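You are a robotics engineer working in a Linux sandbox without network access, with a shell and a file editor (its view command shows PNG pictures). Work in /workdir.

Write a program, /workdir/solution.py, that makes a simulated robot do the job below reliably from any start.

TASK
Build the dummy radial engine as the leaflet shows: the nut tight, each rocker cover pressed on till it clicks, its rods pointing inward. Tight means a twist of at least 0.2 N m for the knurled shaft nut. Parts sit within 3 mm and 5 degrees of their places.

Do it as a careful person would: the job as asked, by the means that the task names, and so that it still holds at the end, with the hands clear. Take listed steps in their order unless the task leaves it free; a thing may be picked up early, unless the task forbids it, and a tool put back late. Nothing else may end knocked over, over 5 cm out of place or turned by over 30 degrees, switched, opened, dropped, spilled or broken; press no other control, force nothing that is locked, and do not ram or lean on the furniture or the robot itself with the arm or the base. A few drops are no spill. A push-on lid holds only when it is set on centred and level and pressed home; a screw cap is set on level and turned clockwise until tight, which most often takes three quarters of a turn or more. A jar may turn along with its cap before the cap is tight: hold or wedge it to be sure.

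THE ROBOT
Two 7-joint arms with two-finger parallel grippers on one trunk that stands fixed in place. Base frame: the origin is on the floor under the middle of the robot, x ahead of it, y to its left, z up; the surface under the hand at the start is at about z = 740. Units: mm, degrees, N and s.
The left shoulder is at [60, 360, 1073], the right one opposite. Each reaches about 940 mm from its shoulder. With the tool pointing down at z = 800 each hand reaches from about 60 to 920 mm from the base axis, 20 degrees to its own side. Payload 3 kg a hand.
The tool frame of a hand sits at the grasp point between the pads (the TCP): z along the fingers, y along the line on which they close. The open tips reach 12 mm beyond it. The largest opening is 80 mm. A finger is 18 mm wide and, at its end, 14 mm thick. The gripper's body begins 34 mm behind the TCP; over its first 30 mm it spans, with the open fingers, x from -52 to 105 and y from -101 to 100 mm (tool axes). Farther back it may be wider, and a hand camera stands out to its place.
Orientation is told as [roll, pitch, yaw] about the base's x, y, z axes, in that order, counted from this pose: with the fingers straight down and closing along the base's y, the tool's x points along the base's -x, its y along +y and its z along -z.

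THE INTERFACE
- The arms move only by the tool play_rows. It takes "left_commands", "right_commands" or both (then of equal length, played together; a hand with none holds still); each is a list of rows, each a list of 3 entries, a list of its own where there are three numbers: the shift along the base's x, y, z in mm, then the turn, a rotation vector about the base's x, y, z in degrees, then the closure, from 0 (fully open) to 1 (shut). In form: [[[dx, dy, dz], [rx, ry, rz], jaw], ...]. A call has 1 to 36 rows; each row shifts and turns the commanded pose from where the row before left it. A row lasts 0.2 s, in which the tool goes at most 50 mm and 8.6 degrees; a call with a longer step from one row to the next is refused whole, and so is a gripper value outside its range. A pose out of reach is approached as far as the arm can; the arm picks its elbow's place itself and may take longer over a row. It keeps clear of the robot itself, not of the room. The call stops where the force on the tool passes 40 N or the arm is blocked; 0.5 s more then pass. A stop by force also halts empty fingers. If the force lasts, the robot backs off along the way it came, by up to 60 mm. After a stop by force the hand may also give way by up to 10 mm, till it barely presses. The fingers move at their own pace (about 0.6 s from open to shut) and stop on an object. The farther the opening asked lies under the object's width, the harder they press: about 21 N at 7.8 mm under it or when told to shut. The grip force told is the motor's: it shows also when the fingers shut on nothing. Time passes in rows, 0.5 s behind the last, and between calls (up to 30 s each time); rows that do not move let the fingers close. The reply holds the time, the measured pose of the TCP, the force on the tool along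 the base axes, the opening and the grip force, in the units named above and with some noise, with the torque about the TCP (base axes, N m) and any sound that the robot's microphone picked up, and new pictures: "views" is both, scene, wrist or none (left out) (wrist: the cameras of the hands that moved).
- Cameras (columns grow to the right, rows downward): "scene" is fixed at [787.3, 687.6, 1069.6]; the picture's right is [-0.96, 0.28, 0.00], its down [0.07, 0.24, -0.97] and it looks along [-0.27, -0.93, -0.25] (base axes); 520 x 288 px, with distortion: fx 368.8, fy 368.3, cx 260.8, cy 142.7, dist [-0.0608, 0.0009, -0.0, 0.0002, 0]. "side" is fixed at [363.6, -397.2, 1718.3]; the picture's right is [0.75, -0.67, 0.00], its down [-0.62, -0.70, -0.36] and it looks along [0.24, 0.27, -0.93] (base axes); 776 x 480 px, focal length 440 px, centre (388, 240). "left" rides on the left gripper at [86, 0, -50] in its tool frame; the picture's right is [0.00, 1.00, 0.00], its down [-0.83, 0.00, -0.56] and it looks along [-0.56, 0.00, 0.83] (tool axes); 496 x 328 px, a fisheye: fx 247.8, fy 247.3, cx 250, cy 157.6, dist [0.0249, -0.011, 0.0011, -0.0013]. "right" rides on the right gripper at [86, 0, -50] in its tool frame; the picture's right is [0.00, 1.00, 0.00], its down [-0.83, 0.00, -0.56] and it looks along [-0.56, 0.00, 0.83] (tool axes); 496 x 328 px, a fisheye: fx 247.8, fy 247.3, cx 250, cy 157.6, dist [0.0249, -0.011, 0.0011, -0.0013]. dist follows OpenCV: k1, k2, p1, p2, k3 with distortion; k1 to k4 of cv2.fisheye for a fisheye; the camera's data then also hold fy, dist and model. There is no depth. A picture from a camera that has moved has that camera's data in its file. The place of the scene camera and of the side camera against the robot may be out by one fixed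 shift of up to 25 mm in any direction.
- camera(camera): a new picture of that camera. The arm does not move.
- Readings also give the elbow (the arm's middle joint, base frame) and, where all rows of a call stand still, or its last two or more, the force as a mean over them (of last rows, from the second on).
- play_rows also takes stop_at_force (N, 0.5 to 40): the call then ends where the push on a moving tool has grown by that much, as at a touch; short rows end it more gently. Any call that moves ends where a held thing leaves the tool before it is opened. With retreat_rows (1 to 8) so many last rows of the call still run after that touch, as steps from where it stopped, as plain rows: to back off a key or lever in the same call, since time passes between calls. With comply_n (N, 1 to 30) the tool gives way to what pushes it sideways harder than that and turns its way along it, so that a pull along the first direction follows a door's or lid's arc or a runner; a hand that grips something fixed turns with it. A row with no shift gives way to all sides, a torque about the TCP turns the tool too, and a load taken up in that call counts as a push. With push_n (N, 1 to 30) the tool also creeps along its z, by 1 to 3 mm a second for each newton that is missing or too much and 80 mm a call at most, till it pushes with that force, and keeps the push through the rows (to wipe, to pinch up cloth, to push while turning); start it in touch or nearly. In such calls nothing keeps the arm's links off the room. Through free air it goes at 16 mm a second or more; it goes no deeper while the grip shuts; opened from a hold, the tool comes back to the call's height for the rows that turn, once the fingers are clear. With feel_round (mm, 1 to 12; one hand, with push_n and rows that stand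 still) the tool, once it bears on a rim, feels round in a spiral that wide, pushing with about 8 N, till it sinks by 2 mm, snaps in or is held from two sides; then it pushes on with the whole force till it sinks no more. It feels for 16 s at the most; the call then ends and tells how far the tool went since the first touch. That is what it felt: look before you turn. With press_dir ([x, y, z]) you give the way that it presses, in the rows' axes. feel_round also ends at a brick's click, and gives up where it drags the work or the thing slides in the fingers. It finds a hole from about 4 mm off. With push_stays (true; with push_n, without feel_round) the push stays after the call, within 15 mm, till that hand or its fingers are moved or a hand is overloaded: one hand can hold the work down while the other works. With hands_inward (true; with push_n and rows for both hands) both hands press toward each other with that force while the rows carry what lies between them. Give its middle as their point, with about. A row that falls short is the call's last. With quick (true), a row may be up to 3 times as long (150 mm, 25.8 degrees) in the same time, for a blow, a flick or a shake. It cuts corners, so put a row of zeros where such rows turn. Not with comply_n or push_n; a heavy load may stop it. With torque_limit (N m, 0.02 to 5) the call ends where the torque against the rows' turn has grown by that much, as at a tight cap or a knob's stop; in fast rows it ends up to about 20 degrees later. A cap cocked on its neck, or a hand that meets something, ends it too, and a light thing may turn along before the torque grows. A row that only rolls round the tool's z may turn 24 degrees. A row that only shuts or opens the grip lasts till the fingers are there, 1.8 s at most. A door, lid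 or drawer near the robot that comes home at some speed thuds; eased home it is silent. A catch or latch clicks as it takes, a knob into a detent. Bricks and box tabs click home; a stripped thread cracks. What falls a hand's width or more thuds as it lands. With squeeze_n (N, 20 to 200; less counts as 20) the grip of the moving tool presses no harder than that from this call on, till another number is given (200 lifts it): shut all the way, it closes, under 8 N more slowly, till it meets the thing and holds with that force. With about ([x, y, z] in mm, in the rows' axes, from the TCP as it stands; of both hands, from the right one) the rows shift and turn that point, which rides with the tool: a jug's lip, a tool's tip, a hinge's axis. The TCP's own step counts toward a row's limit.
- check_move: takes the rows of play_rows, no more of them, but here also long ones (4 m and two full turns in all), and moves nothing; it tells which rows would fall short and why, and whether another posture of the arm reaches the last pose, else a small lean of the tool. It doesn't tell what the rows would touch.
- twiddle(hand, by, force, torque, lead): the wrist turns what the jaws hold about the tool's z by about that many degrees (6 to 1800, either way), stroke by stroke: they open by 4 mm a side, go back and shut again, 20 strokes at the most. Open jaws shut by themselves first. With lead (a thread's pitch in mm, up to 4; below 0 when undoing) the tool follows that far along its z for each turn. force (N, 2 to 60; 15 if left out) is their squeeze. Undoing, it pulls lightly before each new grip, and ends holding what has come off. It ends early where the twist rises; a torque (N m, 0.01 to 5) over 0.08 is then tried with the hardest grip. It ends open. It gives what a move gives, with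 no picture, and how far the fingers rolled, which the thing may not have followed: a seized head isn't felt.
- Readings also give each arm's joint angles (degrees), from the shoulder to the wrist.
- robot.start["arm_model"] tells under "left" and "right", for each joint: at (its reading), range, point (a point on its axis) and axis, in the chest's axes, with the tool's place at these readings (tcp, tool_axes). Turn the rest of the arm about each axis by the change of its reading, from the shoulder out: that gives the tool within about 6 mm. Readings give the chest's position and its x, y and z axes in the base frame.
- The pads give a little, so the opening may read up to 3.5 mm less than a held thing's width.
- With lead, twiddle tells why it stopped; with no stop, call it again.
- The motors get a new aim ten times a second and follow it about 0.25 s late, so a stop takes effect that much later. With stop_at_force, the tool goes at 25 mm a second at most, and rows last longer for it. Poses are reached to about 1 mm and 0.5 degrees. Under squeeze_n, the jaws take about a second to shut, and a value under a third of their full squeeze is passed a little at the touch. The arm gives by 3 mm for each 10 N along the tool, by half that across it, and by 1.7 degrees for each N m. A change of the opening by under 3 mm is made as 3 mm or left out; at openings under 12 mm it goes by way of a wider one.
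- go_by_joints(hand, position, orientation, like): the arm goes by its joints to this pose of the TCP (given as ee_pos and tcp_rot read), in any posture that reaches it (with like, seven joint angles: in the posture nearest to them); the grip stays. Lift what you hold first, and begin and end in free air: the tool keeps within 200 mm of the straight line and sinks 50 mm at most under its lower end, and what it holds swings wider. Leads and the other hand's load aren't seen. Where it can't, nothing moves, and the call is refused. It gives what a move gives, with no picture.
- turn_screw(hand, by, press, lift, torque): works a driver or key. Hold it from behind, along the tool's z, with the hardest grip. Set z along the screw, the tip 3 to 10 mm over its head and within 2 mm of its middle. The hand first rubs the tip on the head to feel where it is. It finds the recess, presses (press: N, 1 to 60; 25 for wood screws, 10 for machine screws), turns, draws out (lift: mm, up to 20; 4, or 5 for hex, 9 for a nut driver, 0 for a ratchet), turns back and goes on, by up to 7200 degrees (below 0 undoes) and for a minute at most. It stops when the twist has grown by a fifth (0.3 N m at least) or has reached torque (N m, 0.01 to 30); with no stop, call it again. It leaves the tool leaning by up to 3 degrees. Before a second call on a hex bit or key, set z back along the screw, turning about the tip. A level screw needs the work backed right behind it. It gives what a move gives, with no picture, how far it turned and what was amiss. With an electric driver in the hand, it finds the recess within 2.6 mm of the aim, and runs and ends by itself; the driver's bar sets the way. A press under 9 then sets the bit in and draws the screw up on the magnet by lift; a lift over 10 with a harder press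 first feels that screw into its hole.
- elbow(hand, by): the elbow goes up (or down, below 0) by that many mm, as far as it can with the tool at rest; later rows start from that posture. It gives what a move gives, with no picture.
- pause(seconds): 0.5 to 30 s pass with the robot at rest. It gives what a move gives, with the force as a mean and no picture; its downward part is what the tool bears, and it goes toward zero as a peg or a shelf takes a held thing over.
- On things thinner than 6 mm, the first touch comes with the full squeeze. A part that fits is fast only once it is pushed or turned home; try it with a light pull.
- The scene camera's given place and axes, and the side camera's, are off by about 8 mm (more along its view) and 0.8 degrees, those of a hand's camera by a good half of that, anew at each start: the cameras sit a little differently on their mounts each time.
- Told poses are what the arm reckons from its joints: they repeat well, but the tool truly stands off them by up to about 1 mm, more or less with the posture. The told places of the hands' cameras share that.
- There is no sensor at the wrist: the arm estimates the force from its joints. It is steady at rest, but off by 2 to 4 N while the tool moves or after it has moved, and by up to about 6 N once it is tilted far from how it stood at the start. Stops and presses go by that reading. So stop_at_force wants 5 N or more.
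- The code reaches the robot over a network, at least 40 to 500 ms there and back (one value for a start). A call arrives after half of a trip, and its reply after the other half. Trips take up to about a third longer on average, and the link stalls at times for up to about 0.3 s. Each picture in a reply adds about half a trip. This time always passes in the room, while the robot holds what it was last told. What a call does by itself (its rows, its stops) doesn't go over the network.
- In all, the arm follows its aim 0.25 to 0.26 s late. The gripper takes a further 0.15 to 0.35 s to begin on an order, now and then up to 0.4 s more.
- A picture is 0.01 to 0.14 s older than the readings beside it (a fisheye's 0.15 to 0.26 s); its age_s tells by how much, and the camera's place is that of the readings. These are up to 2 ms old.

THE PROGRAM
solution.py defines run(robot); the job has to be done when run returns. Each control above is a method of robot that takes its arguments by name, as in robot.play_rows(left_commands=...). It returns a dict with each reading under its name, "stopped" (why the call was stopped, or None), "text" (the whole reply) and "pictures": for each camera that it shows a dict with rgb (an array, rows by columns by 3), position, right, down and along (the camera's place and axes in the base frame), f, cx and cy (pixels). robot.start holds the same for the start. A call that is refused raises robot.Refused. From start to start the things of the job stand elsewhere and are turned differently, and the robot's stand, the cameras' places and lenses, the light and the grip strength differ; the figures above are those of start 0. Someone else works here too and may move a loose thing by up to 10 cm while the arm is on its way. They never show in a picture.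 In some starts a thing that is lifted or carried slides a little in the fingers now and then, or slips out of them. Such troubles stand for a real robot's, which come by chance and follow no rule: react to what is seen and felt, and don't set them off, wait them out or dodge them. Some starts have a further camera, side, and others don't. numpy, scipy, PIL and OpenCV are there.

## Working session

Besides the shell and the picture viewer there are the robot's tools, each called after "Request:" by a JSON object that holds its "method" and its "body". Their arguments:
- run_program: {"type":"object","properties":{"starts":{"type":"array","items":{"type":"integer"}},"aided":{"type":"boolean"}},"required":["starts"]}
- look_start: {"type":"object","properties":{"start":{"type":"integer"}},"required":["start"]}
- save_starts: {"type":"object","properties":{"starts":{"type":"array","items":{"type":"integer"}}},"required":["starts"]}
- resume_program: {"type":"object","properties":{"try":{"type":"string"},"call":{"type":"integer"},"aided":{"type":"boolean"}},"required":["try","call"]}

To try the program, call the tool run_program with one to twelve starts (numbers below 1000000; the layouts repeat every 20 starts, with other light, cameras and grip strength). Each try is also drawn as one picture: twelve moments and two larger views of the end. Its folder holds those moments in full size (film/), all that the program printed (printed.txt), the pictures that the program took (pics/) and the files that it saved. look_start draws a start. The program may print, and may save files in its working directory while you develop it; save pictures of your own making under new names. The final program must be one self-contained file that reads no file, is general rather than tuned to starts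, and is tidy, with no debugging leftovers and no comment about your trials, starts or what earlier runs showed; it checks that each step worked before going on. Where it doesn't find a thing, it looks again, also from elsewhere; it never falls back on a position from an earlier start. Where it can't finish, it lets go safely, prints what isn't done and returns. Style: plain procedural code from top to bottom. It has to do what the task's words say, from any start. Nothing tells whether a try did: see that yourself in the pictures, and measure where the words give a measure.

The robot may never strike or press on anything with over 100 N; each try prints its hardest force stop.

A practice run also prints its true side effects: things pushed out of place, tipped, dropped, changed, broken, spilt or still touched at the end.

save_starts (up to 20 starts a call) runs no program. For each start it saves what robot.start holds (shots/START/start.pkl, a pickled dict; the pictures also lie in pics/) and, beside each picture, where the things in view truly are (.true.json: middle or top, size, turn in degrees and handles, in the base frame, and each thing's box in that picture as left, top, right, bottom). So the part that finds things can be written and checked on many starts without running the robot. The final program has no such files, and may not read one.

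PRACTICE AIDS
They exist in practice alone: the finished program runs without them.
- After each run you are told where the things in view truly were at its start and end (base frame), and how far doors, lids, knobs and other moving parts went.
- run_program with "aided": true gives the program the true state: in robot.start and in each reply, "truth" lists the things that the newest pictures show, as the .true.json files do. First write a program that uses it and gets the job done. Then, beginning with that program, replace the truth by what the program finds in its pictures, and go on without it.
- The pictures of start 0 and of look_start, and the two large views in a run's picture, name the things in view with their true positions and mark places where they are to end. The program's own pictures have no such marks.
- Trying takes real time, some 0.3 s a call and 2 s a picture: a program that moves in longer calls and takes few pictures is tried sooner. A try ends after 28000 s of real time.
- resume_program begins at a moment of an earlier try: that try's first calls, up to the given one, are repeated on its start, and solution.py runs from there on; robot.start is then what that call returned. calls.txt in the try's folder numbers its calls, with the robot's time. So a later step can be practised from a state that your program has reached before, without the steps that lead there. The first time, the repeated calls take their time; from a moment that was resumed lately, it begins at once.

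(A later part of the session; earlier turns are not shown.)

```bash
cd /workdir; cat src/a.py
```

```text
"""Builds the dummy radial engine with the two hand cameras.

Poses are 4x4 matrices in the base frame (mm, degrees). A hand's pose is the identity where its fingers point
straight down and close along y; its camera then lies toward -x. A part's origin is on its underside.
"""
from itertools import chain

import cv2
import numpy as np
from scipy.ndimage import gaussian_filter
from scipy.optimize import least_squares
from scipy.spatial import ConvexHull
from scipy.spatial.transform import Rotation

HANDS = ("left", "right")
TABLE = 740.0
CRUISE = TABLE + 175
DECK = 20.0
SHAFT_TOP = 94.0
NUT_DOWN = 80.0
TIGHT = 0.2
PALM = 34.0
SLOT = 360 / 7
SPARE_OPENING = 14.0
STIFFNESS = 2.1
MOST_SETBACKS = 7
PARKING = {1: (300, 540, TABLE + 400), -1: (300, -350, TABLE + 400)}


class Record:
    """A plain bundle of named values."""

    def __init__(self, **values):
        self.__dict__.update(values)


class Mishap(Exception):
    """A step did not go as planned; the bench has to be looked over again."""


# Geometry

def pose(x=0.0, y=0.0, z=0.0, yaw=0.0, pitch=0.0, roll=0.0):
    m = np.eye(4)
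    m[:3, :3] = Rotation.from_euler("xyz", [roll, pitch, yaw], degrees=True).as_matrix()
    m[:3, 3] = x, y, z
    return m


def nudge(step):
    """The pose made of a shift and a rotation vector."""
    m = np.eye(4)
    m[:3, :3] = cv2.Rodrigues(np.radians(np.asarray(step[3:], float)))[0]
    m[:3, 3] = step[:3]
    return m


def inv(m):
    return np.linalg.inv(m)


def apply(m, points):
    return np.asarray(points, float) @ m[:3, :3].T + m[:3, 3]


def between(a, b):
    """The shift and the rotation vector, in base axes, that lead from pose a to pose b."""
    return np.r_[b[:3, 3] - a[:3, 3], Rotation.from_matrix(b[:3, :3] @ a[:3, :3].T).as_rotvec(degrees=True)]


def apart(a, b):
    return np.linalg.norm(a[:3, 3] - b[:3, 3])


def alike(a, b, tolerance):
    return np.abs(between(a, b)).max() < tolerance


def yaw_of(m):
    return np.degrees(np.arctan2(m[1, 0], m[0, 0]))


def tilt_of(m):
    return np.degrees(np.arccos(np.clip(m[2, 2], -1, 1)))


def raised(m, height):
    return pose(z=height) @ m


def at_height(m, z):
    return raised(m, z - m[2, 3])


def lattice(*axes):
    return np.stack(np.meshgrid(*axes, indexing="ij"), -1).reshape(-1, len(axes))


def box(x0, x1, y0, y1, z0, z1):
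    return np.array([[x, y, z] for x in (x0, x1) for y in (y0, y1) for z in (z0, z1)], float)


def lathe(profile, x=0.0, y=0.0):
    n = int(np.clip(2 * max(r for r, _ in profile), 12, 64))
    a = np.arange(n) * 2 * np.pi / n
    grow = 2 / (1 + np.cos(np.pi / n))
    return np.vstack([np.c_[x + grow * r * np.cos(a), y + grow * r * np.sin(a), np.full(n, z)] for r, z in profile])


def arch(x0, x1, half, z0, z1, z2):
    a = np.radians([0, 30, 60, 90])
    side = [(half, z0)] + list(zip(half * np.cos(a), z1 + (z2 - z1) * np.sin(a)))
    return np.array([[x, s * y, z] for x in (x0, x1) for s in (-1, 1) for y, z in side])


def rounded(points, radius):
    ball = [pose(yaw=a, pitch=b)[:3, 0] for a in range(0, 360, 30) for b in range(-90, 91, 30)]
    return (np.asarray(points, float)[:, None] + radius * np.array(ball)).reshape(-1, 3)


def model(pieces, **facts):
    """Edge samples and faces of a body made of convex pieces, each given as (corner points, weight of its edges)."""
    rows, solids = [], []
    for index, (points, weight) in enumerate(pieces):
        points = np.unique(np.round(points, 6), axis=0)
        hull = ConvexHull(points)
        faces = hull.equations
        solids.append(np.unique(np.round(faces, 4), axis=0))
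        for i, (corners, neighbours) in enumerate(zip(hull.simplices, hull.neighbors)):
            for k, j in enumerate(neighbours):
                if j > i and faces[i, :3] @ faces[j, :3] < 0.9999:
                    a, b = points[np.delete(corners, k)]
                    length = np.linalg.norm(b - a)
                    count = int(length / 2.5) + 1
                    for s in (np.arange(count) + 0.5) / count:
                        rows.append([*(a + s * (b - a)), *(b - a) / length, *faces[i, :3], *faces[j, :3],
                                     weight * length / count, index])
    rows = np.array(rows)
    cloud = rows[np.unique(np.round(rows[:, :3] / 3), axis=0, return_index=True)[1], :3]
    return Record(point=rows[:, :3], tangent=rows[:, 3:6], left=rows[:, 6:9], right=rows[:, 9:12], weight=rows[:, 12],
                  owner=rows[:, 13].astype(int), solids=solids, cloud=cloud, **facts)


def joined(members, keyed=True):
    """One model of several (model, pose) pairs that hide each other."""
    first = np.cumsum([0] + [len(part.solids) for part, _ in members])
    whole = {name: np.vstack([getattr(part, name) @ at[:3, :3].T for part, at in members])
             for name in ("tangent", "left", "right")}
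    whole.update({name: np.vstack([apply(at, getattr(part, name)) for part, at in members]) for name in ("point", "cloud")})
    return Record(weight=np.concatenate([part.weight for part, _ in members]),
                  owner=np.concatenate([part.owner + k for (part, _), k in zip(members, first)]),
                  solids=[faces @ inv(at) for part, at in members for faces in part.solids], keyed=keyed, **whole)


def circle(z, radius=4.15, x=0.0):
    return lathe([(radius, z), (radius, z + 0.05)], x)


def hold(x, low, width, yaw=0.0, pitch=0.0, cost=0.0):
    """A way to take a part: the pads over its point x, the fingertips at the height low, width between them."""
    lean = np.radians(abs(pitch))
    grasp = pose(x, 0, low + 6 * np.cos(lean) + 9 * np.sin(lean), yaw) @ pose(pitch=pitch) @ pose(z=6)
    return Record(grasp=grasp, width=width, opening=width + SPARE_OPENING, cost=cost + abs(pitch) / 5)


def keyed_holds(x, low, width):
    return [hold(x, low + rise, width, yaw, pitch, cost=rise + (yaw == 0))
            for yaw, pitch, rise in ((180, 0, 0), (180, 0, 3), (180, 12, 0), (0, 15, 0), (0, 15, 3), (0, 32, -1))]


# The kit. core: points inside a part's coloured body; middle: where its colour or bore shows from above; seats: its
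# places on the plate; entry: how far above its seat it meets its pegs, stud, boss or shaft; holds: the ways to carry
# it to its seat; keyed: whether its turn about the upright matters; sure: the least quality of a fit that counts.

SPOKES = [pose(yaw=k * SLOT) for k in range(7)]
RIM = model([(circle(DECK, 100), 0.5)], keyed=False)
HUB = model(
    [(lathe([(29, DECK), (29, 28)]), 0.5), (lathe([(4, 28), (4, SHAFT_TOP)]), 0.5)]
    + [(apply(spoke, lathe([(2, DECK), (2, DECK + 6)], r)), 3) for spoke in SPOKES for r in (52, 80)], colour="grey")
PLATE = joined([(RIM, np.eye(4)), (HUB, np.eye(4))])
CYLINDER = model(
    [(arch(-49.2, 8.7, 10.9, 0, 8.8, 19), 1), (box(-57, -49.2, -8.7, 8.7, 0.5, 7.7), 2),
     (np.vstack([box(-7.2, 6.8, -8.9, 8.9, 18.7, 23.6), box(-6.7, 6.3, -8.4, 8.4, 18.7, 24.1)]), 2),
     (np.vstack([box(-3, 3, -3, 3, 24.1, 29.1), box(-2, 2, -2, 2, 24.1, 30.1)]), 1.5),
     (circle(-0.1, 2.3, -35), 2), (circle(-0.1, 2.3, -7), 2)]
    + [(arch(3.8 * i - 49.2, 3.8 * i - 47.3, 14, 0.6, 11.3, 22.2), 1 if i == 0 else 0.05) for i in range(10)]
    + [(arch(3.8 * i - 49.2, 3.8 * i - 47.3, 15.9, 0.6, 12.9, 23.7), 1 if i == 14 else 0.05) for i in range(10, 15)],
    name="cylinder", colour="grey", core=np.vstack([box(-45, 5, -8, 8, 3, 16), box(-28, -12, -9, 9, 3, 16)]),
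    middle=(-21, 0, 14), seats=[spoke @ pose(87, 0, DECK) for spoke in SPOKES], entry=6,
    holds=keyed_holds(-21, 4, 28), keyed=True, sure=0.45)
CRANKCASE = model(
    [(lathe([(37, 0), (37, 9), (33, 14)]), 1), (lathe([(20, 14), (20, 27), (19, 28)]), 1),
     (circle(28), 6), (circle(-0.1), 6)],
    name="crankcase front", colour="grey", core=np.vstack([lathe([(33, 4)])[::6], lathe([(16, 22)])[::6]]),
    middle=(0, 0, 28), seats=[pose(z=28)], entry=66, holds=[hold(0, 16.5, 40)], keyed=False, sure=0.55)
RING = model(
    [(lathe([(29.5, 0), (29.5, 8), (28.6, 9)]), 1), (circle(9, 20.45), 2)],
    name="ignition ring", colour="yellow", core=lathe([(25, 3), (25, 6)])[::7],
    middle=(0, 0, 6), seats=[pose(z=42)], entry=14, holds=[hold(0, 2, 59)], keyed=False, sure=0.55)
HOUSING = model(
    [(lathe([(22, 0), (22, 4), (21, 10), (18.5, 16.5), (15.8, 21), (13.1, 24)]), 1),
     (circle(24), 4), (circle(-0.1), 4)],
    name="gear housing", colour="blue", core=lathe([(18, 3), (11, 20)])[::5],
    middle=(0, 0, 12), seats=[pose(z=56)], entry=38, holds=[hold(0, 2, 44)], keyed=False, sure=0.6)
NUT = model(
    [(lathe([(13.3, 0), (13.3, 13.1), (12.5, 14)]), 1), (circle(14), 3), (circle(-0.1), 3)],
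    name="shaft nut", colour="grey", core=lathe([(10, 2), (10, 12)])[::3],
    middle=(0, 0, 14), seats=[pose(z=87)], entry=7, holds=[hold(0, 2.5, 26.5)], keyed=False, sure=0.65)
COVER = model(
    [(rounded(box(-6, 6, -13, 13, 2, 10), 2), 1), (box(-3.2, 3.2, -3.2, 3.2, -0.1, -0.05), 2)]
    + [(lathe([(1.55, 12), (1.55, 12.7)], 0, y), 3) for y in (-8, 8)]
    + [(rounded([[-8, 9.3 * side, 2.5], [-43.5, 5.2 * side, 2.5]], 1.35), 0.4) for side in (-1, 1)],
    name="rocker cover", colour="red", core=box(-5, 5, -12, 12, 3, 9),
    middle=(0, 0, 7), seats=[spoke @ pose(87, 0, DECK + 24.3) for spoke in SPOKES], entry=4,
    holds=keyed_holds(0, 2, 30) + [hold(0, 5.5, 16, yaw, cost=6) for yaw in (90, 270)], keyed=True, sure=0.6)
KIT = (CYLINDER, CRANKCASE, RING, HOUSING, NUT, COVER)


def hand_boxes(opening):
    """The gripper as boxes (x0, x1, y0, y1, z0, z1) in the hand's frame."""
    half = opening / 2
    return np.array([(-9, 9, half, half + 14, -12, 10), (-9, 9, -half - 14, -half, -12, 10),
                     (-10, 10, half, half + 30, 10, PALM), (-10, 10, -half - 30, -half, 10, PALM),
                     (-32, 32, -104, 104, PALM, 100), (25, 52, -20, 20, PALM, 100), (-105, -32, -15, 15, PALM, 70),
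                     (-50, 50, -50, 50, 100, 260)])


# Pictures and model fitting

def project(view, points):
    c = (np.asarray(points, float) - view.camera[:3, 3]) @ view.camera[:3, :3]
    r = np.maximum(np.hypot(c[..., 0], c[..., 1]), 1e-9)
    angle = np.arctan2(r, c[..., 2])
    scale = angle * np.polyval(view.lens, np.minimum(angle * angle, 3.0)) / r
    return view.centre + view.focal * c[..., :2] * scale[..., None]


def on_level(view, uv, z):
    """Where the rays of these pixels meet the height z."""
    xy = (np.asarray(uv, float) - view.centre) / view.focal
    angle = bent = np.maximum(np.linalg.norm(xy, axis=-1, keepdims=True), 1e-9)
    for _ in range(5):
        angle = bent / np.polyval(view.lens, angle * angle)
    ray = np.concatenate([xy * np.sin(angle) / bent, np.cos(angle)], -1) @ view.camera[:3, :3].T
    return view.camera[:3, 3] + ray * (z - view.camera[2, 3]) / np.minimum(ray[..., 2:], -1e-3)


def sample(image, uv):
    flat = np.asarray(uv, np.float32).reshape(-1, 2)
    padded = np.zeros((len(flat) // 1024 * 1024 + 1024, 2), np.float32)
    padded[:len(flat)] = flat
    out = cv2.remap(image, padded.reshape(-1, 1024, 2), None, cv2.INTER_LINEAR)
    return out.reshape(len(padded), -1)[:len(flat)].reshape(uv.shape[:-1] + image.shape[2:])


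def vivid(colours):
    return 2 * colours - colours.mean(-1, keepdims=True)


def disc(size):
    return cv2.getStructuringElement(cv2.MORPH_ELLIPSE, (size, size))


def blank_out(view, points, mask):
    """Clears the hull of these points in a mask of the view; what is cleared in view.free is left out of all fits."""
    hull = cv2.convexHull(np.round(project(view, points)).astype(np.int32))
    cv2.fillConvexPoly(mask, hull, 0)
    cv2.polylines(mask, [hull], True, 0, 3)


def make_view(picture, hand, tool, opening, mount):
    told = np.eye(4)
    told[:3] = np.array([picture["right"], picture["down"], picture["along"], picture["position"]]).T
    soft = cv2.GaussianBlur(picture["rgb"].astype(np.float32), (0, 0), 0.7) + 25
    tone = vivid(np.log(soft))
    gx, gy = cv2.Sobel(tone, cv2.CV_32F, 1, 0, scale=1 / 8), cv2.Sobel(tone, cv2.CV_32F, 0, 1, scale=1 / 8)
    xx, xy, yy = (gx * gx).sum(2), (gx * gy).sum(2), (gy * gy).sum(2)
    view = Record(
        hand=hand, tool=tool, told=told, camera=told @ mount, lens=[*picture["dist"][::-1], 1.0],
        centre=np.array([picture["cx"], picture["cy"]]), focal=np.array([picture["f"], picture["fy"]]), soft=soft,
        grain=np.dstack([xx - yy, 2 * xy]) / (xx + yy + 0.08 ** 2)[..., None], free=np.zeros(xx.shape, np.float32))
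    cv2.circle(view.free, np.round(view.centre).astype(int), int(1.1 * picture["f"]), 1, -1)
    cv2.rectangle(view.free, (0, 0), (xx.shape[1] - 1, xx.shape[0] - 1), 0, 5)
    half = opening / 2
    for side in (-1, 1):
        tip = box(-9, 9, half + 1, half + 14, -12, 6)
        link = np.vstack([box(-9, 9, half + 4, half + 16, 4, 6), box(-9, 9, half + 10, half + 32, 28, PALM)])
        for piece in (tip, link, box(-26, 0, 0, 50, PALM, 60), box(-26, 0, 50, 104, PALM, 60)):
            blank_out(view, apply(tool, piece * [1, side, 1]), view.free)
    return view


def outline(part, eye):
    """Which edge samples of the part show from the eye (given in the part's frame)."""
    ray = eye - part.point
    ray /= np.linalg.norm(ray, axis=1, keepdims=True)
    left, right = (part.left * ray).sum(1) > 0, (part.right * ray).sum(1) > 0
    sharp = (part.left * part.right).sum(1) < 0.8
    keep = np.flatnonzero((left != right) | (left & right & sharp))
    for index, faces in enumerate(part.solids):
        gap = (part.point[keep] + 0.3 * ray[keep]) @ faces[:, :3].T + faces[:, 3]
        rate = ray[keep] @ faces[:, :3].T
        reach = -gap / np.where(np.abs(rate) < 1e-9, 1e-9, rate)
        enter = np.where(rate <= -1e-9, reach, 0).max(1, initial=0)
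        leave = np.where(rate > -1e-9, reach, np.inf).min(1, initial=np.inf)
        keep = keep[(enter >= leave) | (part.owner[keep] == index)]
    return keep


def seen_edges(view, part, place):
    """The part's edge samples in the view: points, pixel normals and weights, and the share that isn't covered."""
    keep = outline(part, apply(inv(place), view.camera[:3, 3]))
    points = part.point[keep]
    uv = project(view, apply(place, points))
    along = (project(view, apply(place, points + 0.05 * part.tangent[keep])) - uv) / 0.05
    size = np.maximum(np.linalg.norm(along, axis=1), 1e-6)
    weight, free = part.weight[keep] * size, sample(view.free, uv) > 0.9
    normal = along[:, ::-1] * [-1, 1] / size[:, None]
    return points[free], normal[free], weight[free], weight[free].sum() / max(weight.sum(), 1e-9)


def pixel_rates(view, place, points):
    uv = project(view, apply(place, points))
    return uv, np.stack([(project(view, apply(place @ nudge(0.01 * e), points)) - uv) / 0.01 for e in np.eye(6)], -1)


def doubled(normal):
    """Directions with their angle doubled, so that opposite ones are alike."""
    return np.c_[normal[:, 0] ** 2 - normal[:, 1] ** 2, 2 * normal[:, 0] * normal[:, 1]]


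def search(view, part, place, span, pixels):
    """Tries a grid of poses, span (mm, degrees) to either side, for the best agreement of edge directions."""
    points, normal, weight, shown = seen_edges(view, part, place)
    if shown < 0.15:
        return place, 0.0
    chosen = np.searchsorted(np.cumsum(weight), (np.arange(240) + 0.5) / 240 * weight.sum())
    uv, rates = (a.astype(np.float32) for a in pixel_rates(view, place, points[chosen]))
    paces = pixels / np.maximum(np.sqrt((rates ** 2).sum(1).mean(0)), 0.05)
    axes = [np.linspace(-s, s, 2 * int(np.ceil(s / pace)) + 1) for s, pace in zip(span, paces)]
    grid = lattice(*axes).astype(np.float32)
    expected = doubled(normal[chosen]).ravel().astype(np.float32)
    score = np.concatenate([
        sample(view.grain, uv + (chunk @ rates.reshape(-1, 6).T).reshape(len(chunk), -1, 2)).reshape(len(chunk), -1)
        @ expected for chunk in np.array_split(grid, len(grid) // 2000 + 1)])
    return place @ nudge(grid[score.argmax()]), score.max() / len(chosen)


def edge_offsets(view, uv, normal, width):
    """How far along its normal each sample's nearest edge lies (pixels), and how clear that edge is (0 to 1)."""
    s = np.arange(-width - 0.75, width + 0.8, 0.25)
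    profile = sample(view.soft, uv[:, None] + s[:, None] * normal[:, None])
    profile = vivid(profile / np.maximum(profile.mean(1, keepdims=True), 1))
    slope = np.linalg.norm(profile[:, 4:] - profile[:, :-4], axis=-1)
    before, here, after, s = slope[:, :-2], slope[:, 1:-1], slope[:, 2:], s[3:-3]
    merit = np.where((here >= before) & (here > after) & (here > 0.035), np.sqrt(here) / (1 + (s / width) ** 2), 0)
    peak = np.arange(len(uv)), merit.argmax(1)
    shift = (before - after)[peak] / np.minimum(2 * (before - 2 * here + after)[peak], -1e-9)
    return s[peak[1]] + 0.25 * np.clip(shift, -1, 1), np.where(merit[peak] > 0, here[peak] / (here[peak] + 0.1), 0)


def match_edges(view, edges, place, width):
    """For each edge sample: its rates along its normal, its offset, its edge's strength, its weight, and if it agrees."""
    points, normal, weight, _ = edges
    uv, rates = pixel_rates(view, place, points)
    offset, strength = edge_offsets(view, uv, normal, width)
    grain = sample(view.grain, uv)
    parallel = (grain * doubled(normal)).sum(1) > 0.5 * np.linalg.norm(grain, axis=1)
    return np.einsum("nk,nkj->nj", normal, rates), offset, strength, weight, parallel & (np.abs(offset) < 0.9)


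def refine(views, part, place, expected, slack):
    """Pulls the part's edges onto the pictures'; slack is the likely error of the expected pose on its six axes.

    Returns the pose and the share of the edges that agree with the pictures.
    """
    seen = [(view, edges) for view in views for edges in [seen_edges(view, part, place)] if edges[3] >= 0.15]
    if not seen:
        return place, 0.0
    moved = between(np.eye(4), inv(expected) @ place) / np.where(slack > 0, slack, np.inf)
    for width in (2.5, 2.0, 1.5, 1.5, 1.5):
        matches = [match_edges(view, edges, place, width) for view, edges in seen]
        rates, offset, strength, weight, agrees = map(np.concatenate, zip(*matches))
        rates, trust = rates * slack, weight * strength / (1 + (offset / (0.4 * width)) ** 2)
        step = np.linalg.solve(np.eye(6) + rates.T @ (rates * trust[:, None]), rates.T @ (offset * trust) - moved)
        place, moved = place @ nudge(step * slack), moved + step
    return place, weight @ (np.minimum(2 * strength, 1) * agrees) / weight.sum()


def fit(view, part, place, span, slack=None):
    """The part's pose within span (x, y, z, roll, pitch, yaw in its own axes) of place, and the fit's quality.

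    With slack, the likely error of place on these axes, it keeps to place in what the view leaves open.
    """
    axes = np.array([1, 1, 1, 1, 1, part.keyed], float)
    span = axes * span
    turns = np.linspace(-span[5], span[5], 2 * max(int(np.ceil(span[5] / 12)), 1) + 1)[1::2]
    tries = [search(view, part, place @ pose(yaw=turn), np.minimum(span, [99] * 5 + [12]), 1.8) for turn in turns]
    best = search(view, part, max(tries, key=lambda found: found[1])[0], np.minimum(span, 2), 0.9)[0]
    return refine([view], part, best, *((best, np.minimum(span, 2)) if slack is None else (place, axes * slack)))


def fit_lying(view, part, place, span):
    """Like fit, but with span in level axes about the part's middle, however the part lies."""
    middle = pose(*apply(place, part.middle))
    lie = inv(middle) @ place
    found, quality = fit(view, joined([(part, lie)], part.keyed or 10 < tilt_of(place) < 170), middle, span)
    return found @ lie, quality


# Reading the bench

CELL = 2.0
GRID = np.stack(np.meshgrid(np.arange(150, 1000, CELL), np.arange(-750, 750, CELL), [TABLE], indexing="ij"), -1)[:, :, 0]
MAT_TINT = (-0.38, 0.2)


def tints(view):
    """Per pixel: log(red / green), log(green / blue) and log(green), with the colour cast taken out by the mat."""
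    red, green, blue = cv2.split(np.log(cv2.GaussianBlur(view.soft, (0, 0), 0.7) - 20))
    tint = np.dstack([red - green, green - blue, green])
    mat = (tint[..., 0] < -0.2) & (tint[..., 1] > 0) & (view.free > 0)
    if mat.sum() > 2000:
        tint[..., :2] += np.float32(MAT_TINT - np.median(tint[mat][:, :2], axis=0))
    return tint


def overhead(views, items=()):
    """The tints of the table top on GRID, each cell from the nearest camera that sees it past the items, else NaN."""
    top, nearest = np.full(GRID.shape, np.nan, np.float32), np.full(GRID.shape[:2], np.inf)
    for view in views:
        clear = cv2.erode(view.free, disc(25), borderValue=1)
        for item in items:
            blank_out(view, apply(item.place, item.part.cloud), clear)
        uv, distance = project(view, GRID), np.linalg.norm(GRID - view.camera[:3, 3], axis=-1)
        better = (sample(clear, uv) > 0.99) & (distance < nearest)
        top[better], nearest[better] = sample(tints(view), uv[better]), distance[better]
    return top


def patches(mask, close=1, clean=1):
    """The connected patches of a mask as arrays of (row, column), the largest first."""
    mask = cv2.morphologyEx(mask.astype(np.uint8), cv2.MORPH_CLOSE, disc(close))
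    count, labels = cv2.connectedComponents(cv2.morphologyEx(mask, cv2.MORPH_OPEN, disc(clean)))
    cells = np.argwhere(labels)
    owner = labels[labels > 0]
    return sorted((cells[owner == i] for i in range(1, count)), key=len, reverse=True)


def is_green(top):
    return (top[..., 0] < -0.22) & (top[..., 1] > 0.05)


def find_mat(top):
    """The corners (x, y) of the cutting mat, front right and back left; a green patch far left is the neighbour's."""
    pieces = [GRID[tuple(patch.T)][:, :2] for patch in patches(is_green(top), 3, 5) if len(patch) * CELL ** 2 > 1e4]
    pieces = [piece for piece in pieces if piece[:, 1].min() < 150]
    if not pieces:
        raise RuntimeError("the cutting mat is not in sight")
    return np.percentile(np.vstack(pieces), [0.2, 99.8], axis=0)


def within(corners):
    return ((GRID[..., :2] > corners[0]) & (GRID[..., :2] < corners[1])).all(-1)


def find_wall(top, mat):
    """The y of the wall, from the dark seam at the table's right end."""
    strip = np.ma.masked_invalid(top[(GRID[:, 0, 0] > mat[0, 0]) & (GRID[:, 0, 0] < mat[1, 0]), :, 2])
    depth = np.ma.median(np.minimum(strip[:, :-16], strip[:, 16:]) - strip[:, 8:-8], axis=0).filled(0)
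    y = GRID[0, 8:-8, 1]
    return y[np.argmax(depth * (y < mat[0, 1] - 25) * (y > mat[0, 1] - 250))] + 4


def find_leaflet(top, mat):
    """Points on the leaflet, which leans back behind the mat."""
    pale = (top[..., 0] + top[..., 1] < 0.42) & (top[..., 0] > -0.1) & within([mat[1] - (60, 800), mat[1] + (150, -60)])
    pale = cv2.morphologyEx(pale.astype(np.uint8), cv2.MORPH_OPEN, disc(7)) > 0
    foot, y = GRID[1:][pale[1:] & ~pale[:-1]][:, :2].T
    if len(y) < 50:
        return np.zeros((0, 3))
    lines = [(slope, offset) for slope in np.arange(-0.5, 0.5, 0.01) for offset in (foot - slope * y)[::10]]
    slope, offset = max(lines, key=lambda line: (np.abs(foot - line[0] * y - line[1]) < 4).sum())
    along = np.sort(y[np.abs(foot - slope * y - offset) < 10])
    along = max(np.split(along, np.flatnonzero(np.diff(along) > 30) + 1), key=len)
    across, up = np.meshgrid(np.arange(along[0] - 10, along[-1] + 15, 8), np.arange(0, 270, 8))
    back = up * np.tan(np.radians(30))
    return np.stack([offset + slope * across + back, across - slope * back, TABLE + up], -1).reshape(-1, 3)


def find_clutter(top, mat):
    """Points over whatever stands on the neighbour's mat."""
    beside = within([(mat[0, 0] + 15, mat[1, 1] + 36), mat[1] + (-15, 200)])
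    things = patches(beside & ~is_green(top) & np.isfinite(top[..., 0]), 1, 21)
    return np.vstack([np.zeros((0, 3))] + [GRID[tuple(patch[(patch % 2 == 0).all(1)].T)] + (0, 0, 48) for patch in things])


def colours(view):
    """Masks of the pixels that have the parts' colours, and of those in a small dark hole."""
    warm, yellow, light = cv2.split(tints(view))
    hole = cv2.erode(light, cv2.circle(np.zeros((13, 13), np.uint8), (6, 6), 6, 1)) - light > 0.2
    return {"red": (warm > 0.6) & (yellow < 0.6), "yellow": (yellow > 0.72) & (warm < 0.55), "blue": yellow < -0.1,
            "grey": (warm > -0.2) & (warm + yellow < 0.33), "hole": hole,
            "blue hole": hole & (cv2.erode(yellow, disc(13)) < 0), "grey hole": hole & (cv2.erode(yellow, disc(13)) < 0.12)}


def hints(view, engine):
    """(part, pose) pairs where a patch of the picture has that part's colour or bore and about its size.

    On the engine's plate only the nut counts, which mirrors the plate and so can't be found there by its colour.
    """
    masks = colours(view)
    cues = ((COVER, "red", 3, 3, 250, 1300), (RING, "yellow", 3, 1, 500, 2800), (HOUSING, "blue", 3, 5, 600, 3000),
            (HOUSING, "blue hole", 1, 1, 3, 100), (CYLINDER, "grey", 3, 9, 700, 4000),
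            (CRANKCASE, "grey hole", 1, 1, 3, 100), (NUT, "hole", 1, 1, 3, 100))
    for part, cue, close, clean, least, most in cues:
        for patch in patches(masks[cue] & (view.free > 0), close, clean):
            for floor, nearest, farthest in [(TABLE, 105, np.inf)] + [(TABLE + DECK, 55, 102)] * (part is NUT):
                spot, right, down = on_level(view, patch.mean(0)[::-1] + [(0, 0), (1, 0), (0, 1)], floor + part.middle[2])
                if (least < len(patch) * np.linalg.norm(np.cross(right - spot, down - spot)) < most
                        and nearest < np.hypot(*(spot - engine[:3, 3])[:2]) < farthest):
                    yield part, pose(*spot - part.middle)


def find_parts(views, wanted, engine):
    """Those of the wanted parts that these views show standing upright."""
    leads = [(view, part, place) for view in views for part, place in hints(view, engine) if part in wanted]
    found, tried = [], []
    for view, part, place in sorted(leads, key=lambda lead: apart(lead[0].camera, lead[2])):
        if apart(view.camera, place) > 440 or sum(other is part and apart(at, place) < 15 for other, at in tried) >= 3:
            continue
        tried.append((part, place))
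        place, quality = fit_lying(view, part, place, (9, 9, 0, 0, 0, 180))
        if quality > part.sure and seen_edges(view, part, place)[3] > 0.7:
            found.append(Record(part=part, place=place, quality=quality))
    kept = []
    for item in sorted(found, key=lambda item: (item.part is NUT, -item.quality)):
        if (all(np.hypot(*(centre_of(item) - centre_of(other))[:2]) > 24 for other in kept)
                and sum(other.part is item.part for other in kept) < wanted.count(item.part)):
            kept.append(item)
    return kept


def find_engine(views, mat, engine):
    """The pose of the engine, which is the widest thing on the mat, and the fit's quality."""
    top = overhead(views)
    covered = within(mat) & np.isfinite(top[..., 0]) & ~is_green(top)
    width = cv2.distanceTransform(covered.astype(np.uint8), cv2.DIST_L2, 5)
    seed = pose(*GRID[np.unravel_index(width.argmax(), width.shape)])
    views = sorted(views, key=lambda view: -seen_edges(view, RIM, seed)[3] / apart(view.camera, seed))[:2]
    rims = [fit(view, RIM, seed, (30, 30, 18, 0, 0, 0))[0] for view in views]
    place, quality = max((fit(view, engine, rim, (3, 3, 0, 0, 0, 180), (2, 2, 2, 0, 0, 2)) for view, rim in zip(views, rims)),
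                         key=lambda t: t[1])
    return at_height(place, TABLE), quality


def centre_of(item):
    return apply(item.place, item.part.middle)
```

```bash
cd /workdir; cat src/a2.py src/c.py src/d.py
```

```text
# Finding a part that has fallen

def evidence(view, part, known):
    """Per pixel: 1 where it has the part's colour, -1 where it hasn't, 0 where a known thing may have given it."""
    mask = cv2.morphologyEx(colours(view)[part.colour].astype(np.uint8), cv2.MORPH_OPEN, disc(5))
    unexplained = view.free.copy()
    for points in known:
        blank_out(view, points, unexplained)
    return np.where(mask, unexplained, -view.free)


def likely_spots(views, part, known, corners, step):
    """Yields the places in this box where the views agree that the part's colour fills the space, the surest first."""
    axes = [np.arange(low, high, step) for low, high in zip(*corners)]
    points, votes, total, count = lattice(*axes), 0.0, 1e-9, 0.0
    for view in views:
        uv, weight = project(view, points), np.maximum(np.linalg.norm(points - view.camera[:3, 3], axis=1), 180) ** -2
        seen = sample(view.free, uv)
        votes, total, count = votes + weight * sample(evidence(view, part, known), uv), total + weight * seen, count + seen
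    solid = np.clip(votes / total - 0.1, 0, 1) * (count > 1.5)
    score = gaussian_filter(solid.reshape([len(axis) for axis in axes]), 7 / step, mode="constant").ravel()
    score *= np.exp((TABLE - points[:, 2]) / 80)
    radius = np.linalg.norm(part.core - part.core.mean(0), axis=1).max() + 8
    while score.max() > 0.05:
        spot = peak = points[score.argmax()]
        for _ in range(5):
            spot = np.average(points, axis=0, weights=solid ** 2 * (np.linalg.norm(points - spot, axis=1) < radius) + 1e-12)
        score[np.linalg.norm(points[:, None] - [spot, peak], axis=2).min(1) < radius] = 0
        yield spot


def rank(views, part, places, step, outlines):
    """The poses, each shifted by up to three steps, in the order of their agreement with the views; no two alike."""
    shifts, middle = lattice(*[step * np.arange(-3, 4)] * 3), apply(places[0], part.core.mean(0))
    moves = [(project(view, middle + shifts) - project(view, middle))[:, None].astype(np.float32) for view in views]
    hazes, scored = [cv2.GaussianBlur(view.grain, (0, 0), 0.55 * step) for view in views], []
    for place in places:
        score = -0.1 * np.maximum(TABLE - step - apply(place, part.cloud)[:, 2].min() - shifts[:, 2], 0)
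        for view, move, haze in zip(views, moves, hazes):
            eye = apply(inv(place), view.camera[:3, 3]) - part.middle
            key = tuple(np.round(5 * eye / np.linalg.norm(eye)))
            if key not in outlines:
                keep = outline(part, eye + part.middle)
                keep = keep[np.searchsorted(np.cumsum(part.weight[keep]), np.arange(0.5, 64) / 64 * part.weight[keep].sum())]
                outlines[key] = np.vstack([part.point[keep], part.point[keep] + 0.1 * part.tangent[keep], part.core])
            uv = project(view, apply(place, outlines[key])).astype(np.float32)
            along = uv[64:128] - uv[:64]
            expected = -doubled(along / np.maximum(np.linalg.norm(along, axis=1, keepdims=True), 0.05)).ravel() / 64
            score += sample(haze, uv[:64] + move).reshape(len(shifts), -1) @ expected + 0.15 * sample(view.body, uv[128:] + move).mean(1)
        scored.append((score.max(), pose(*shifts[score.argmax()]) @ place))
    kept, marks = [], np.array([(-30, 0, 0), (0, 0, 30), (0, 0, 0)])[not part.keyed:]
    for _, place in sorted(scored, key=lambda entry: -entry[0]):
        if len(kept) < 25 * step and all(np.abs(apply(place, marks) - other).max() > 3 * step for _, other in kept):
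            kept.append((place, apply(place, marks)))
    return [place for place, _ in kept]


def find_fallen(views, part, known, spot):
    """The pose of a part that lies any way up near this spot, and the fit's quality."""
    centre, outlines, axes = pose(*part.core.mean(0)), {}, np.array([1, 1, 1, 1, 1, part.keyed])
    for view in views:
        view.body = evidence(view, part, known)
    places = [pose(*spot, yaw) @ pose(pitch=pitch) @ pose(yaw=spin - yaw) @ inv(centre)
              for pitch in range(0, 91 if part in (RING, NUT) else 181, 15)
              for yaw in np.linspace(0, 360, int(24 * np.sin(np.radians(pitch))) + 2)[1:]
              for spin in range(0, 360, 15 if part.keyed else 360)]
    places = rank(views, part, places, 3.5, outlines)
    for step, lean in ((1.8, 7), (1, 3)):
        leans = [centre @ nudge([0, 0, 0, *turn]) @ inv(centre)
                 for turn in np.unique(lattice(*[(-lean, 0, lean)] * 3) * axes[3:], axis=0)]
        places = rank(views, part, [place @ turn for place in places for turn in leans], step, outlines)
    fits, slack = [], axes * (2, 2, 2, 4, 4, 4)
    for place in places:
        place = refine(views, part, place, place, slack)[0]
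        fits.append((place, np.mean([refine([view], part, place, place, slack / 4)[1] for view in views])))
    return max(fits, key=lambda found: found[1])
# Choosing how to take a part

LEANS = np.array([pose(pitch=pitch) for pitch in range(-70, 87, 2)])


def open_seats(job, part):
    return [seat for seat in part.seats if not any(other is part and apart(seat, at) < 10 for other, at in job.mounted)]


def missing(job, part):
    """How many parts of this kind are neither mounted nor known to lie anywhere."""
    return len(open_seats(job, part)) - sum(item.part is part for item in job.loose)


def next_part(job):
    return next((part for part in KIT if open_seats(job, part)), None)


def set_mounted(job, mounted):
    job.mounted, job.engine = mounted, joined([(PLATE, np.eye(4))] + mounted)


def on_engine(job, item):
    return np.hypot(*(centre_of(item) - job.plate[:3, 3])[:2]) < 105


def effort(job, arm, points, tool, way, least_room=3.5):
    """How awkward it is for this arm to stand at tool with its fingers open; infinite where it can't."""
    room, failed = clearance(job, points, tool, way.opening), sum(alike(tool, grasp, 8) for grasp in job.failed_grasps)
    if room < least_room or failed > 1 or posture(job, arm, tool) is None:
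        return np.inf
    return way.cost + max(12 - room, 0) + np.hypot(*(tool[:2, 3] - arm.pivots[0, :2])) / 150 + 20 * failed


def turned(part, place):
    """The poses that mean the same for this part."""
    return [place] if part.keyed else [place @ pose(yaw=yaw) for yaw in range(0, 360, 15)]


def release_pose(part, tool):
    """Over the shaft the palm stays above it, and the part slides the rest of the way by itself."""
    return tool if part.keyed else at_height(tool, max(tool[2, 3], TABLE + SHAFT_TOP + 4 - PALM))


def cheapest(options):
    """The first entry of the (cost, ...) tuples with the least finite cost, or None."""
    return min((option for option in options if option[0] < np.inf), key=lambda option: option[0], default=None)


def ways_to_seat(job, part, seat):
    """(cost, arm, hold, the part's pose on the plate) for each way to bring a part to this seat."""
    points = obstacles(job)
    ways = [cheapest((effort(job, arm, points, release_pose(part, job.plate @ at @ way.grasp), way, 1.5), arm, way, at)
                     for at in turned(part, seat)) for arm in job.arms for way in part.holds]
    return [way for way in ways if way]


def way_to_take(job, arm, item, way):
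    """(cost, the item's pose as the hand takes it), or None."""
    points = obstacles(job, item)
    return cheapest((effort(job, arm, points, place @ way.grasp, way), place) for place in turned(item.part, item.place))


def plan_mounting(job, part, items):
    """The best way to bring one of these items straight to an open seat, the most awkward seat first; or None."""
    items, takes = [item for item in items if item.part is part and tilt_of(item.place) < 8], {}
    seats = [ways_to_seat(job, part, seat) for seat in open_seats(job, part)]
    for ways in sorted(seats, key=lambda ways: -min([99] + [way[0] for way in ways])):
        plans = []
        for cost, arm, way, at in ways:
            for item in items:
                if (arm, item, way) not in takes:
                    takes[arm, item, way] = way_to_take(job, arm, item, way)
                take = takes[arm, item, way]
                if take:
                    plans.append((cost + take[0] + 2 * arm.parked,
                                  Record(arm=arm, item=item, way=way, start=take[1], seat=at)))
        if plans:
            return cheapest(plans)[1]
    return None


def ways_to_release(part, held):
    """The costs and the hand's poses over the table for the leans at which it may let go; an upright part costs least."""
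    up = LEANS[:, 2, :3].T
    hand, load = corners_of(hand_boxes(80)) @ up, (apply(held, part.cloud) @ up).min(0)
    height = np.max([0.5 - load, 1.5 - hand.min((0, 1)), 6 - hand[2:].min((0, 1))], axis=0)
    tilt = np.degrees(np.arccos(np.clip(held[:3, 2] @ up, -1, 1)))
    tools = LEANS.copy()
    tools[:, 2, 3] = TABLE + height
    return np.maximum(tilt - 20, 0) + 0.2 * tilt + 0.4 * (height + load), tools


def pinch(points):
    """Where the pads meet these points (hand's frame): the middle, the width, and how loosely (0 is best); or None."""
    outside = np.max([np.abs(points[:, 0]) - 5.5, -8.5 - points[:, 2], points[:, 2] - 3], axis=0)
    inner = points[outside < 0]
    if len(inner) < 6 or np.ptp(inner[:, 1]) < 10:
        return None
    low, high, faced = inner[:, 1].min(), inner[:, 1].max(), points[outside < 3.5, 1]
    one, other = inner[inner[:, 1] < low + 0.7, ::2], inner[inner[:, 1] > high - 0.7, ::2]
    skew = np.linalg.norm(np.max([one.min(0) - other.max(0), other.min(0) - one.max(0), [0, 0]], axis=0)) / (high - low)
    taper = (np.ptp(points[outside < 6, 1]) - high + low) / 12
    return ((faced.min() + faced.max()) / 2, np.ptp(faced), skew + taper) if skew < 0.5 and taper < 0.7 else None


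def other_holds(item):
    """The ways to take this item as it lies, with the fingers closing level, the best first."""
    part, own, ways = item.part, apply(item.place, item.part.cloud), []
    centre = apply(item.place, part.core.mean(0))
    lowest = max(apply(item.place, part.core)[:, 2].min() - 4, TABLE + 2)
    for pitch, aside, rise in lattice((-20, -10, 0, 20, 40), (-14, -6, 0, 6, 14), (0, 3.5, 7, 14)):
        lean = hold(aside, lowest + rise, 0, 0, pitch)
        for yaw in range(0, 360, 10):
            tool = pose(*centre[:2], 0, yaw) @ lean.grasp
            met = pinch(apply(inv(tool), own))
            if met:
                tool, width = tool @ pose(y=met[0]), met[1]
                slant = 45 - abs(np.degrees(np.arccos(tool[:3, 1] @ item.place[:3, 0] * 0.9999)) % 90 - 45)
                cost = lean.cost + abs(aside) / 3 + rise / 2 + 30 * met[2] + width / 5 + part.keyed * max(slant - 5, 0) / 2
                if tilt_of(item.place) > 8:
                    cost += ways_to_release(part, inv(tool) @ item.place)[0].min()
                ways += [Record(grasp=inv(item.place) @ tool, width=width, opening=min(width + spare, 80), cost=cost + extra)
                         for spare, extra in ((SPARE_OPENING, 0), (7, 3)) if width < 76]
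    return sorted(ways, key=lambda way: way.cost)


def plan_fetching(job, items):
    """The best way to take one of these items in any hold, so as to lay it down better; or None."""
    least, best = np.inf, None
    for item in items:
        points, own = obstacles(job, item), apply(item.place, item.part.cloud)
        for way in other_holds(item):
            tool = item.place @ way.grasp
            room = gap(own, tool, hand_boxes(way.opening)) if way.cost + 2 < least else 0
            for arm in job.arms if room > 1.8 else ():
                cost = effort(job, arm, points, tool, way, 2) + 6 * max(4.5 - room, 0)
                if cost < least:
                    least, best = cost, Record(arm=arm, item=item, way=way, start=item.place, seat=None)
    return best


def plan_dragging(job, items):
    """The best way to set the shut fingertips on one of these items and draw it toward the open; or None."""
    plans = []
    for item in items:
        points, centre = obstacles(job, item), apply(item.place, item.part.core.mean(0))
        plumb = centre + np.outer(np.arange(0, 60, 0.5), (0, 0, 1))
        depths = [(apply(inv(item.place), plumb) @ faces[:, :3].T + faces[:, 3]).max(1) for faces in item.part.solids]
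        top, centre = plumb[np.min(depths, axis=0) < 0.5, 2].max(), centre[:2]
        away = centre - job.plate[:2, 3]
        away = away if np.hypot(*away) < 160 else job.mat.mean(0) - centre
        shift = pose(*18 * away / np.hypot(*away))
        for pitch, roll in ((0, 0), (20, 0), (-20, 0), (0, 25), (0, -25)):
            way = Record(opening=0, cost=2 * bool(pitch or roll))
            for yaw in range(0, 360, 15):
                tool = pose(*centre, top - 5, yaw, pitch, roll) @ pose(-9 * np.sign(pitch), 14 * np.sign(roll), 12)
                if clearance(job, points, shift @ tool, 0) > 0.5:
                    plans += [(effort(job, arm, points, tool, way, 0.5),
                               Record(arm=arm, item=item, way=None, start=tool, end=shift @ tool)) for arm in job.arms]
    best = cheapest(plans)


def free_place(job, arm):
    """The hand's pose for laying its load down on the mat, best so that the part can then go to an open seat.

    A part that will topple is let go far from the table's edge, with the fingers pointing away from that.
    """
    load, points = arm.load, obstacles(job)
    onward = [option for seat in open_seats(job, load.part) for option in ways_to_seat(job, load.part, seat)]
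    costs, releases = ways_to_release(load.part, load.held)
    topples = tilt_of(releases[costs.argmin()] @ load.held) > 25
    spots = lattice(np.arange(job.mat[0, 0] + 50 + 100 * topples, job.mat[1, 0] - 49, 25),
                    np.arange(job.wall + 150 + 80 * topples, job.mat[1, 1] - 49, 25))
    room = np.array([np.linalg.norm(points[:, :2] - spot, axis=1).min() for spot in spots])
    spots = spots[np.argsort(0.1 * np.linalg.norm(spots - (480, 0), axis=1) - np.minimum(room, 110))][:25]
    for release in releases[np.argsort(costs)[::5]]:
        fallback = None
        for spot in spots:
            near = points[np.linalg.norm(points[:, :2] - spot, axis=1) < 70, :2]
            for yaw in (0, 45, -45, 90, -90, 135, -135, 180)[::-1 if topples else 1]:
                tool = pose(*spot, 0, yaw) @ release
                item = Record(part=load.part, place=tool @ load.held)
                shadow = apply(item.place, load.part.cloud[::5])[:, None, :2]
                if (np.linalg.norm(shadow - near, axis=-1).min(initial=99) > 12
                        and effort(job, arm, points, tool, load.way) < np.inf):
                    if tilt_of(item.place) > 8 or any(way_to_take(job, taker, item, way) for _, taker, way, _ in onward):
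                        return tool
                    fallback = tool if fallback is None else fallback
        if fallback is not None:
            return fallback
    raise RuntimeError(f"there is no room to lay the {load.part.name} down")
# Looking the bench over

def look_past_load(job, arm, goal):
    travel(job, arm, goal)
    arm.jaw = 1.0 if arm.load else 0.0
    view = look(arm, goal)
    if arm.load:
        blank_out(view, apply(view.tool @ arm.load.held, arm.load.part.cloud), view.free)
    return view


def look_from_first(job, arm, goals):
    """A list with the picture from the first of these poses that the arm can take up, if there is one."""
    points = obstacles(job)
    for goal in goals:
        if clearance(job, points, goal, 80) > 15 and posture(job, arm, goal) is not None:
            return [look_past_load(job, arm, goal)]
    return []


def survey_views(job):
    """Pictures of the whole mat and its surroundings, from other places each time; the arm with a load goes last."""
    views, middle = [], job.mat[:, 1].mean()
    shift = pose(*[(0, 0, 0), (30, 40, 0), (-30, -30, 30), (0, 60, 60)][job.surveys % 4])
    job.surveys += 1
    for arm in sorted(job.arms, key=lambda arm: arm.load is not None):
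        inner, outer = (middle + 130, middle + 310) if arm.side > 0 else (middle - 90, max(middle - 250, job.wall + 160))
        for ahead, y, pitch in ((60, outer, 20), (260, outer, 8), (260, inner, 8), (60, inner, 20)):
            wish = shift @ pose(job.mat[0, 0] + ahead, y, TABLE + 260, pitch=pitch) @ pose(86, 0, -50)
            views += look_from_first(job, arm, [pose(-back) @ wish for back in range(0, 200, 20)])
    return views


def views_around(job, arm, centre):
    """Yields close pictures of this point from several sides."""
    toward = (arm.pivots[0] - centre) * [1, 1, 0]
    for yaw, height, x, y in ((0, 165, -10, 70), (0, 125, 20, -70), (90, 155, 10, 60), (90, 125, 30, -50),
                              (180, 125, 20, -60), (180, 165, -10, 60)):
        wish = pose(*centre + (0, 0, height), -arm.side * yaw) @ pose(x, y)
        yield from look_from_first(job, arm, [pose(*toward / np.linalg.norm(toward) * back) @ wish for back in range(0, 120, 20)])


def read_room(job, views):
    """Finds the mat and what the hands must keep clear of."""
    top = overhead(views, job.loose)
    job.mat = find_mat(top)
    job.wall, job.leaflet, job.clutter = find_wall(top, job.mat), find_leaflet(top, job.mat), find_clutter(top, job.mat)
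    job.leaflet_foot = job.leaflet[:, 0].min(initial=1000)


def locate_engine(job, views):
    job.plate, quality = find_engine(views, job.mat, job.engine)
    if quality < 0.5:
        raise Mishap("the engine is not in sight")


def locate_parts(job, views):
    """Notes the loose parts that stand where they were known to; returns the others, which want a closer look."""
    carried = [arm.load.part for arm in job.arms if arm.load]
    found = find_parts(views, [part for part in KIT for _ in open_seats(job, part)[carried.count(part):]], job.plate)
    job.loose = [item for item in found if any(
        other.part is item.part and any(alike(place, other.place, 8) for place in turned(item.part, item.place))
        for other in job.loose)]
    return [item for item in found if item not in job.loose]


def fit_mount(views, plate):
    """How the camera truly sits, from views of the bare plate; with the plate's pose and the misfit in pixels."""
    matches = []
    for view in views:
        points, normal, weight, _ = seen_edges(view, PLATE, view.plate)
        uv = project(view, apply(view.plate, points))
        offset, strength = edge_offsets(view, uv, normal, 1.5)
        matches.append((view, points, normal, (uv * normal).sum(1) + offset, np.sqrt(weight * strength / 4)))

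    def misfit(x):
        errors = [x / [10, 10, 10, 1, 1, 1, 50, 50, 50]]
        for view, points, normal, measured, trust in matches:
            view.camera = view.told @ nudge(x[:6])
            uv = project(view, apply(plate @ pose(x[6], x[7], 0, x[8]), points))
            errors.append(trust * ((uv * normal).sum(1) - measured))
        return np.concatenate(errors)

    result = least_squares(misfit, np.zeros(9), loss="soft_l1", f_scale=0.3)
    x = result.x
    return nudge(x[:6]), plate @ pose(x[6], x[7], 0, x[8]), np.abs(result.fun[9:]).sum() / sum(m[4].sum() for m in matches)


def calibrate(job, arm):
    """Measures the hand camera's place by looking at the bare plate from several sides."""
    views = []
    for view in views_around(job, arm, job.plate[:3, 3]):
        view.plate, quality = fit(view, PLATE, job.plate, (20, 20, 20, 0, 0, 3), (5, 5, 10, 1, 1, 2))
        if quality < 0.55:
            raise Mishap("the plate is not where it was")
        views.append(view)
    if len(views) < 4:
        raise RuntimeError(f"the {arm.hand} arm cannot look at the plate from all sides")
    mount, plate, misfit = fit_mount(views, job.plate)
    if misfit > 0.8:
        raise Mishap("the views of the plate do not agree")
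    arm.mount, job.plate = mount, plate


def see_engine(job, view):
    """The engine's pose as this view shows it."""
    plate, quality = fit(view, job.engine, job.plate, (7, 7, 0, 0, 0, 12), (3, 3, 1, 0.15, 0.15, 4))
    if quality < 0.5:
        raise Mishap("the engine is not where it was")
    job.plate = pose(*plate[:2, 3], TABLE, yaw_of(plate))
    return plate


def see_seat(job, view, part, seat):
    """Where this seat is; a cover's seat goes by its cylinder, as far as that has play on its pegs."""
    place = at_height(see_engine(job, view) @ seat, TABLE + seat[2, 3])
    if part is COVER:
        head = pose(z=COVER.seats[0][2, 3] - DECK)
        cylinder, quality = fit(view, CYLINDER, place @ inv(head), (1.5, 1.5, 0, 0, 0, 1.5), (1, 1, 0, 0, 0, 1))
        if quality > CYLINDER.sure and np.hypot(*between(place, cylinder @ head)[:2]) < 1.1:
            place = cylinder @ head
    return pose(*place[:3, 3], yaw_of(place))


def is_home(part, seat, place):
    """Whether a part at this place sits on this seat; a cover may still want pressing and the nut may be run down."""
    error = between(np.eye(4), inv(seat) @ place)
    return (np.hypot(*error[:2]) < 3 and -9 < error[2] < (5.5 if part is COVER else 3)
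            and tilt_of(place) < 6 and abs(error[5]) * part.keyed < 6)


def see_seated(view, part, seat):
    """The part's pose if this view shows it home on this seat, else None."""
    home, quality = fit(view, part, seat, (1.5, 1.5, 0, 0, 0, 1.5), (1, 1, 0.5, 0.3, 0.3, 1))
    span = (4, 4, 4, 0, 8, 6) if part.keyed else (2, 2, 8, 0, 0, 0)
    astray, better = fit(view, part, raised(seat, span[2]), span, (3, 3, 4, 4, 4, 4))
    if better > quality + 0.08:
        home, quality = astray, better
    return home if quality > part.sure + 0.05 * (part is CYLINDER) and is_home(part, seat, home) else None


def close_views(job, spot):
    """Pictures of this spot from several sides, by the arm that is nearer, or by both if that gives too few."""
    views = []
    for arm in sorted(job.arms, key=lambda arm: np.linalg.norm(spot - arm.pivots[0]) + 100 * arm.parked):
        if len(views) < 4:
            views += views_around(job, arm, spot - (0, 0, 8))
    return views


def clearest(views, spot, count):
    around = spot + box(-20, 20, -20, 20, 0, 0)
    return sorted(views, key=lambda view: np.linalg.norm(view.camera[:3, 3] - spot)
                  / (sample(view.free, project(view, around)).mean() + 0.01))[:count]


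def inspect_seats(job, part):
    """Strikes those parts of this kind off the mounted ones that are no longer home. Returns its pictures."""
    views, kept = close_views(job, job.plate[:3, 3] + (0, 0, 40)), []
    for view in views:
        view.plate = fit(view, job.engine, job.plate, (7, 7, 0, 0, 0, 6), (3, 3, 1, 0.15, 0.15, 4))[0]
    for other, seat in job.mounted:
        near = clearest(views, apply(job.plate @ seat, other.middle), 3)
        if other is not part or sum(see_seated(view, part, view.plate @ seat) is not None for view in near) >= 2:
            kept.append((other, seat))
    set_mounted(job, kept)
    return views


def known_pieces(job, part):
    """Sets of points whose hulls cover the known things that may show this part's colour."""
    things = [(HUB, job.plate)] + [(other, job.plate @ seat) for other, seat in job.mounted]
    things += [(item.part, item.place) for item in job.loose]
    fixtures = np.vstack([job.leaflet, job.clutter])[::7, None] + box(-8, 8, -30, 30, -48, 8)
    return list(np.maximum(fixtures, (0, -np.inf, TABLE))) + [
        apply(place, other.point[other.owner == piece]) for other, place in things
        if part.colour in (other.colour, "grey") for piece in np.unique(other.owner)]


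def seek(job, part, spot):
    """Looks closely for a part that lies any way up near this spot and notes it. Tells whether it is there."""
    views, known = close_views(job, spot), known_pieces(job, part)
    if len(views) < 2:
        return False
    spot = next(likely_spots(views, part, known, [(*spot[:2] - 45, TABLE + 2), (*spot[:2] + 45, spot[2] + 35)], 3), spot)
    place, quality = find_fallen(clearest(views, spot, 4), part, known, spot)
    if quality < part.sure + 0.1:
        spot = apply(place, part.core.mean(0))
        place, quality = max((place, quality), find_fallen(clearest(views, spot, 4), part, known, spot), key=lambda t: t[1])
    item = Record(part=part, place=place)
    taken = [centre_of(other) for other in job.loose if other.part is part or part is NUT] + [
        apply(job.plate @ seat, other.middle) for other, seat in job.mounted if other is part]
    if quality < part.sure or any(np.linalg.norm(centre_of(item) - centre) < 8 for centre in taken):
        return False
    seats = [seat for seat in open_seats(job, part) if is_home(part, job.plate @ seat, place)]
    if seats:
        set_mounted(job, job.mounted + [(part, seats[0])])
        job.unpressed = job.unpressed or part is COVER
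    else:
        if tilt_of(place) < 5 and abs(place[2, 3] - TABLE) < 2.5:
            item.place = pose(*place[:2, 3], TABLE, yaw_of(place))
        job.loose.append(item)
    return True


def hunt(job, part, views, leads):
    """Seeks the missing parts of this kind at these spots, and then wherever the pictures show their colour."""
    bench = [(job.mat[0, 0] - 30, job.wall, TABLE + 2), (*job.mat[1] + (170, 230), TABLE + 95)]
    tried = []
    while missing(job, part) and len(tried) < len(leads) + 4:
        spots = chain(leads, likely_spots(views, part, known_pieces(job, part), bench, 5))
        spot = next((spot for spot in spots if all(np.linalg.norm(spot - other) > 25 for other in tried)), None)
        if spot is None:
            return
        tried.append(spot)
        seek(job, part, spot)
```

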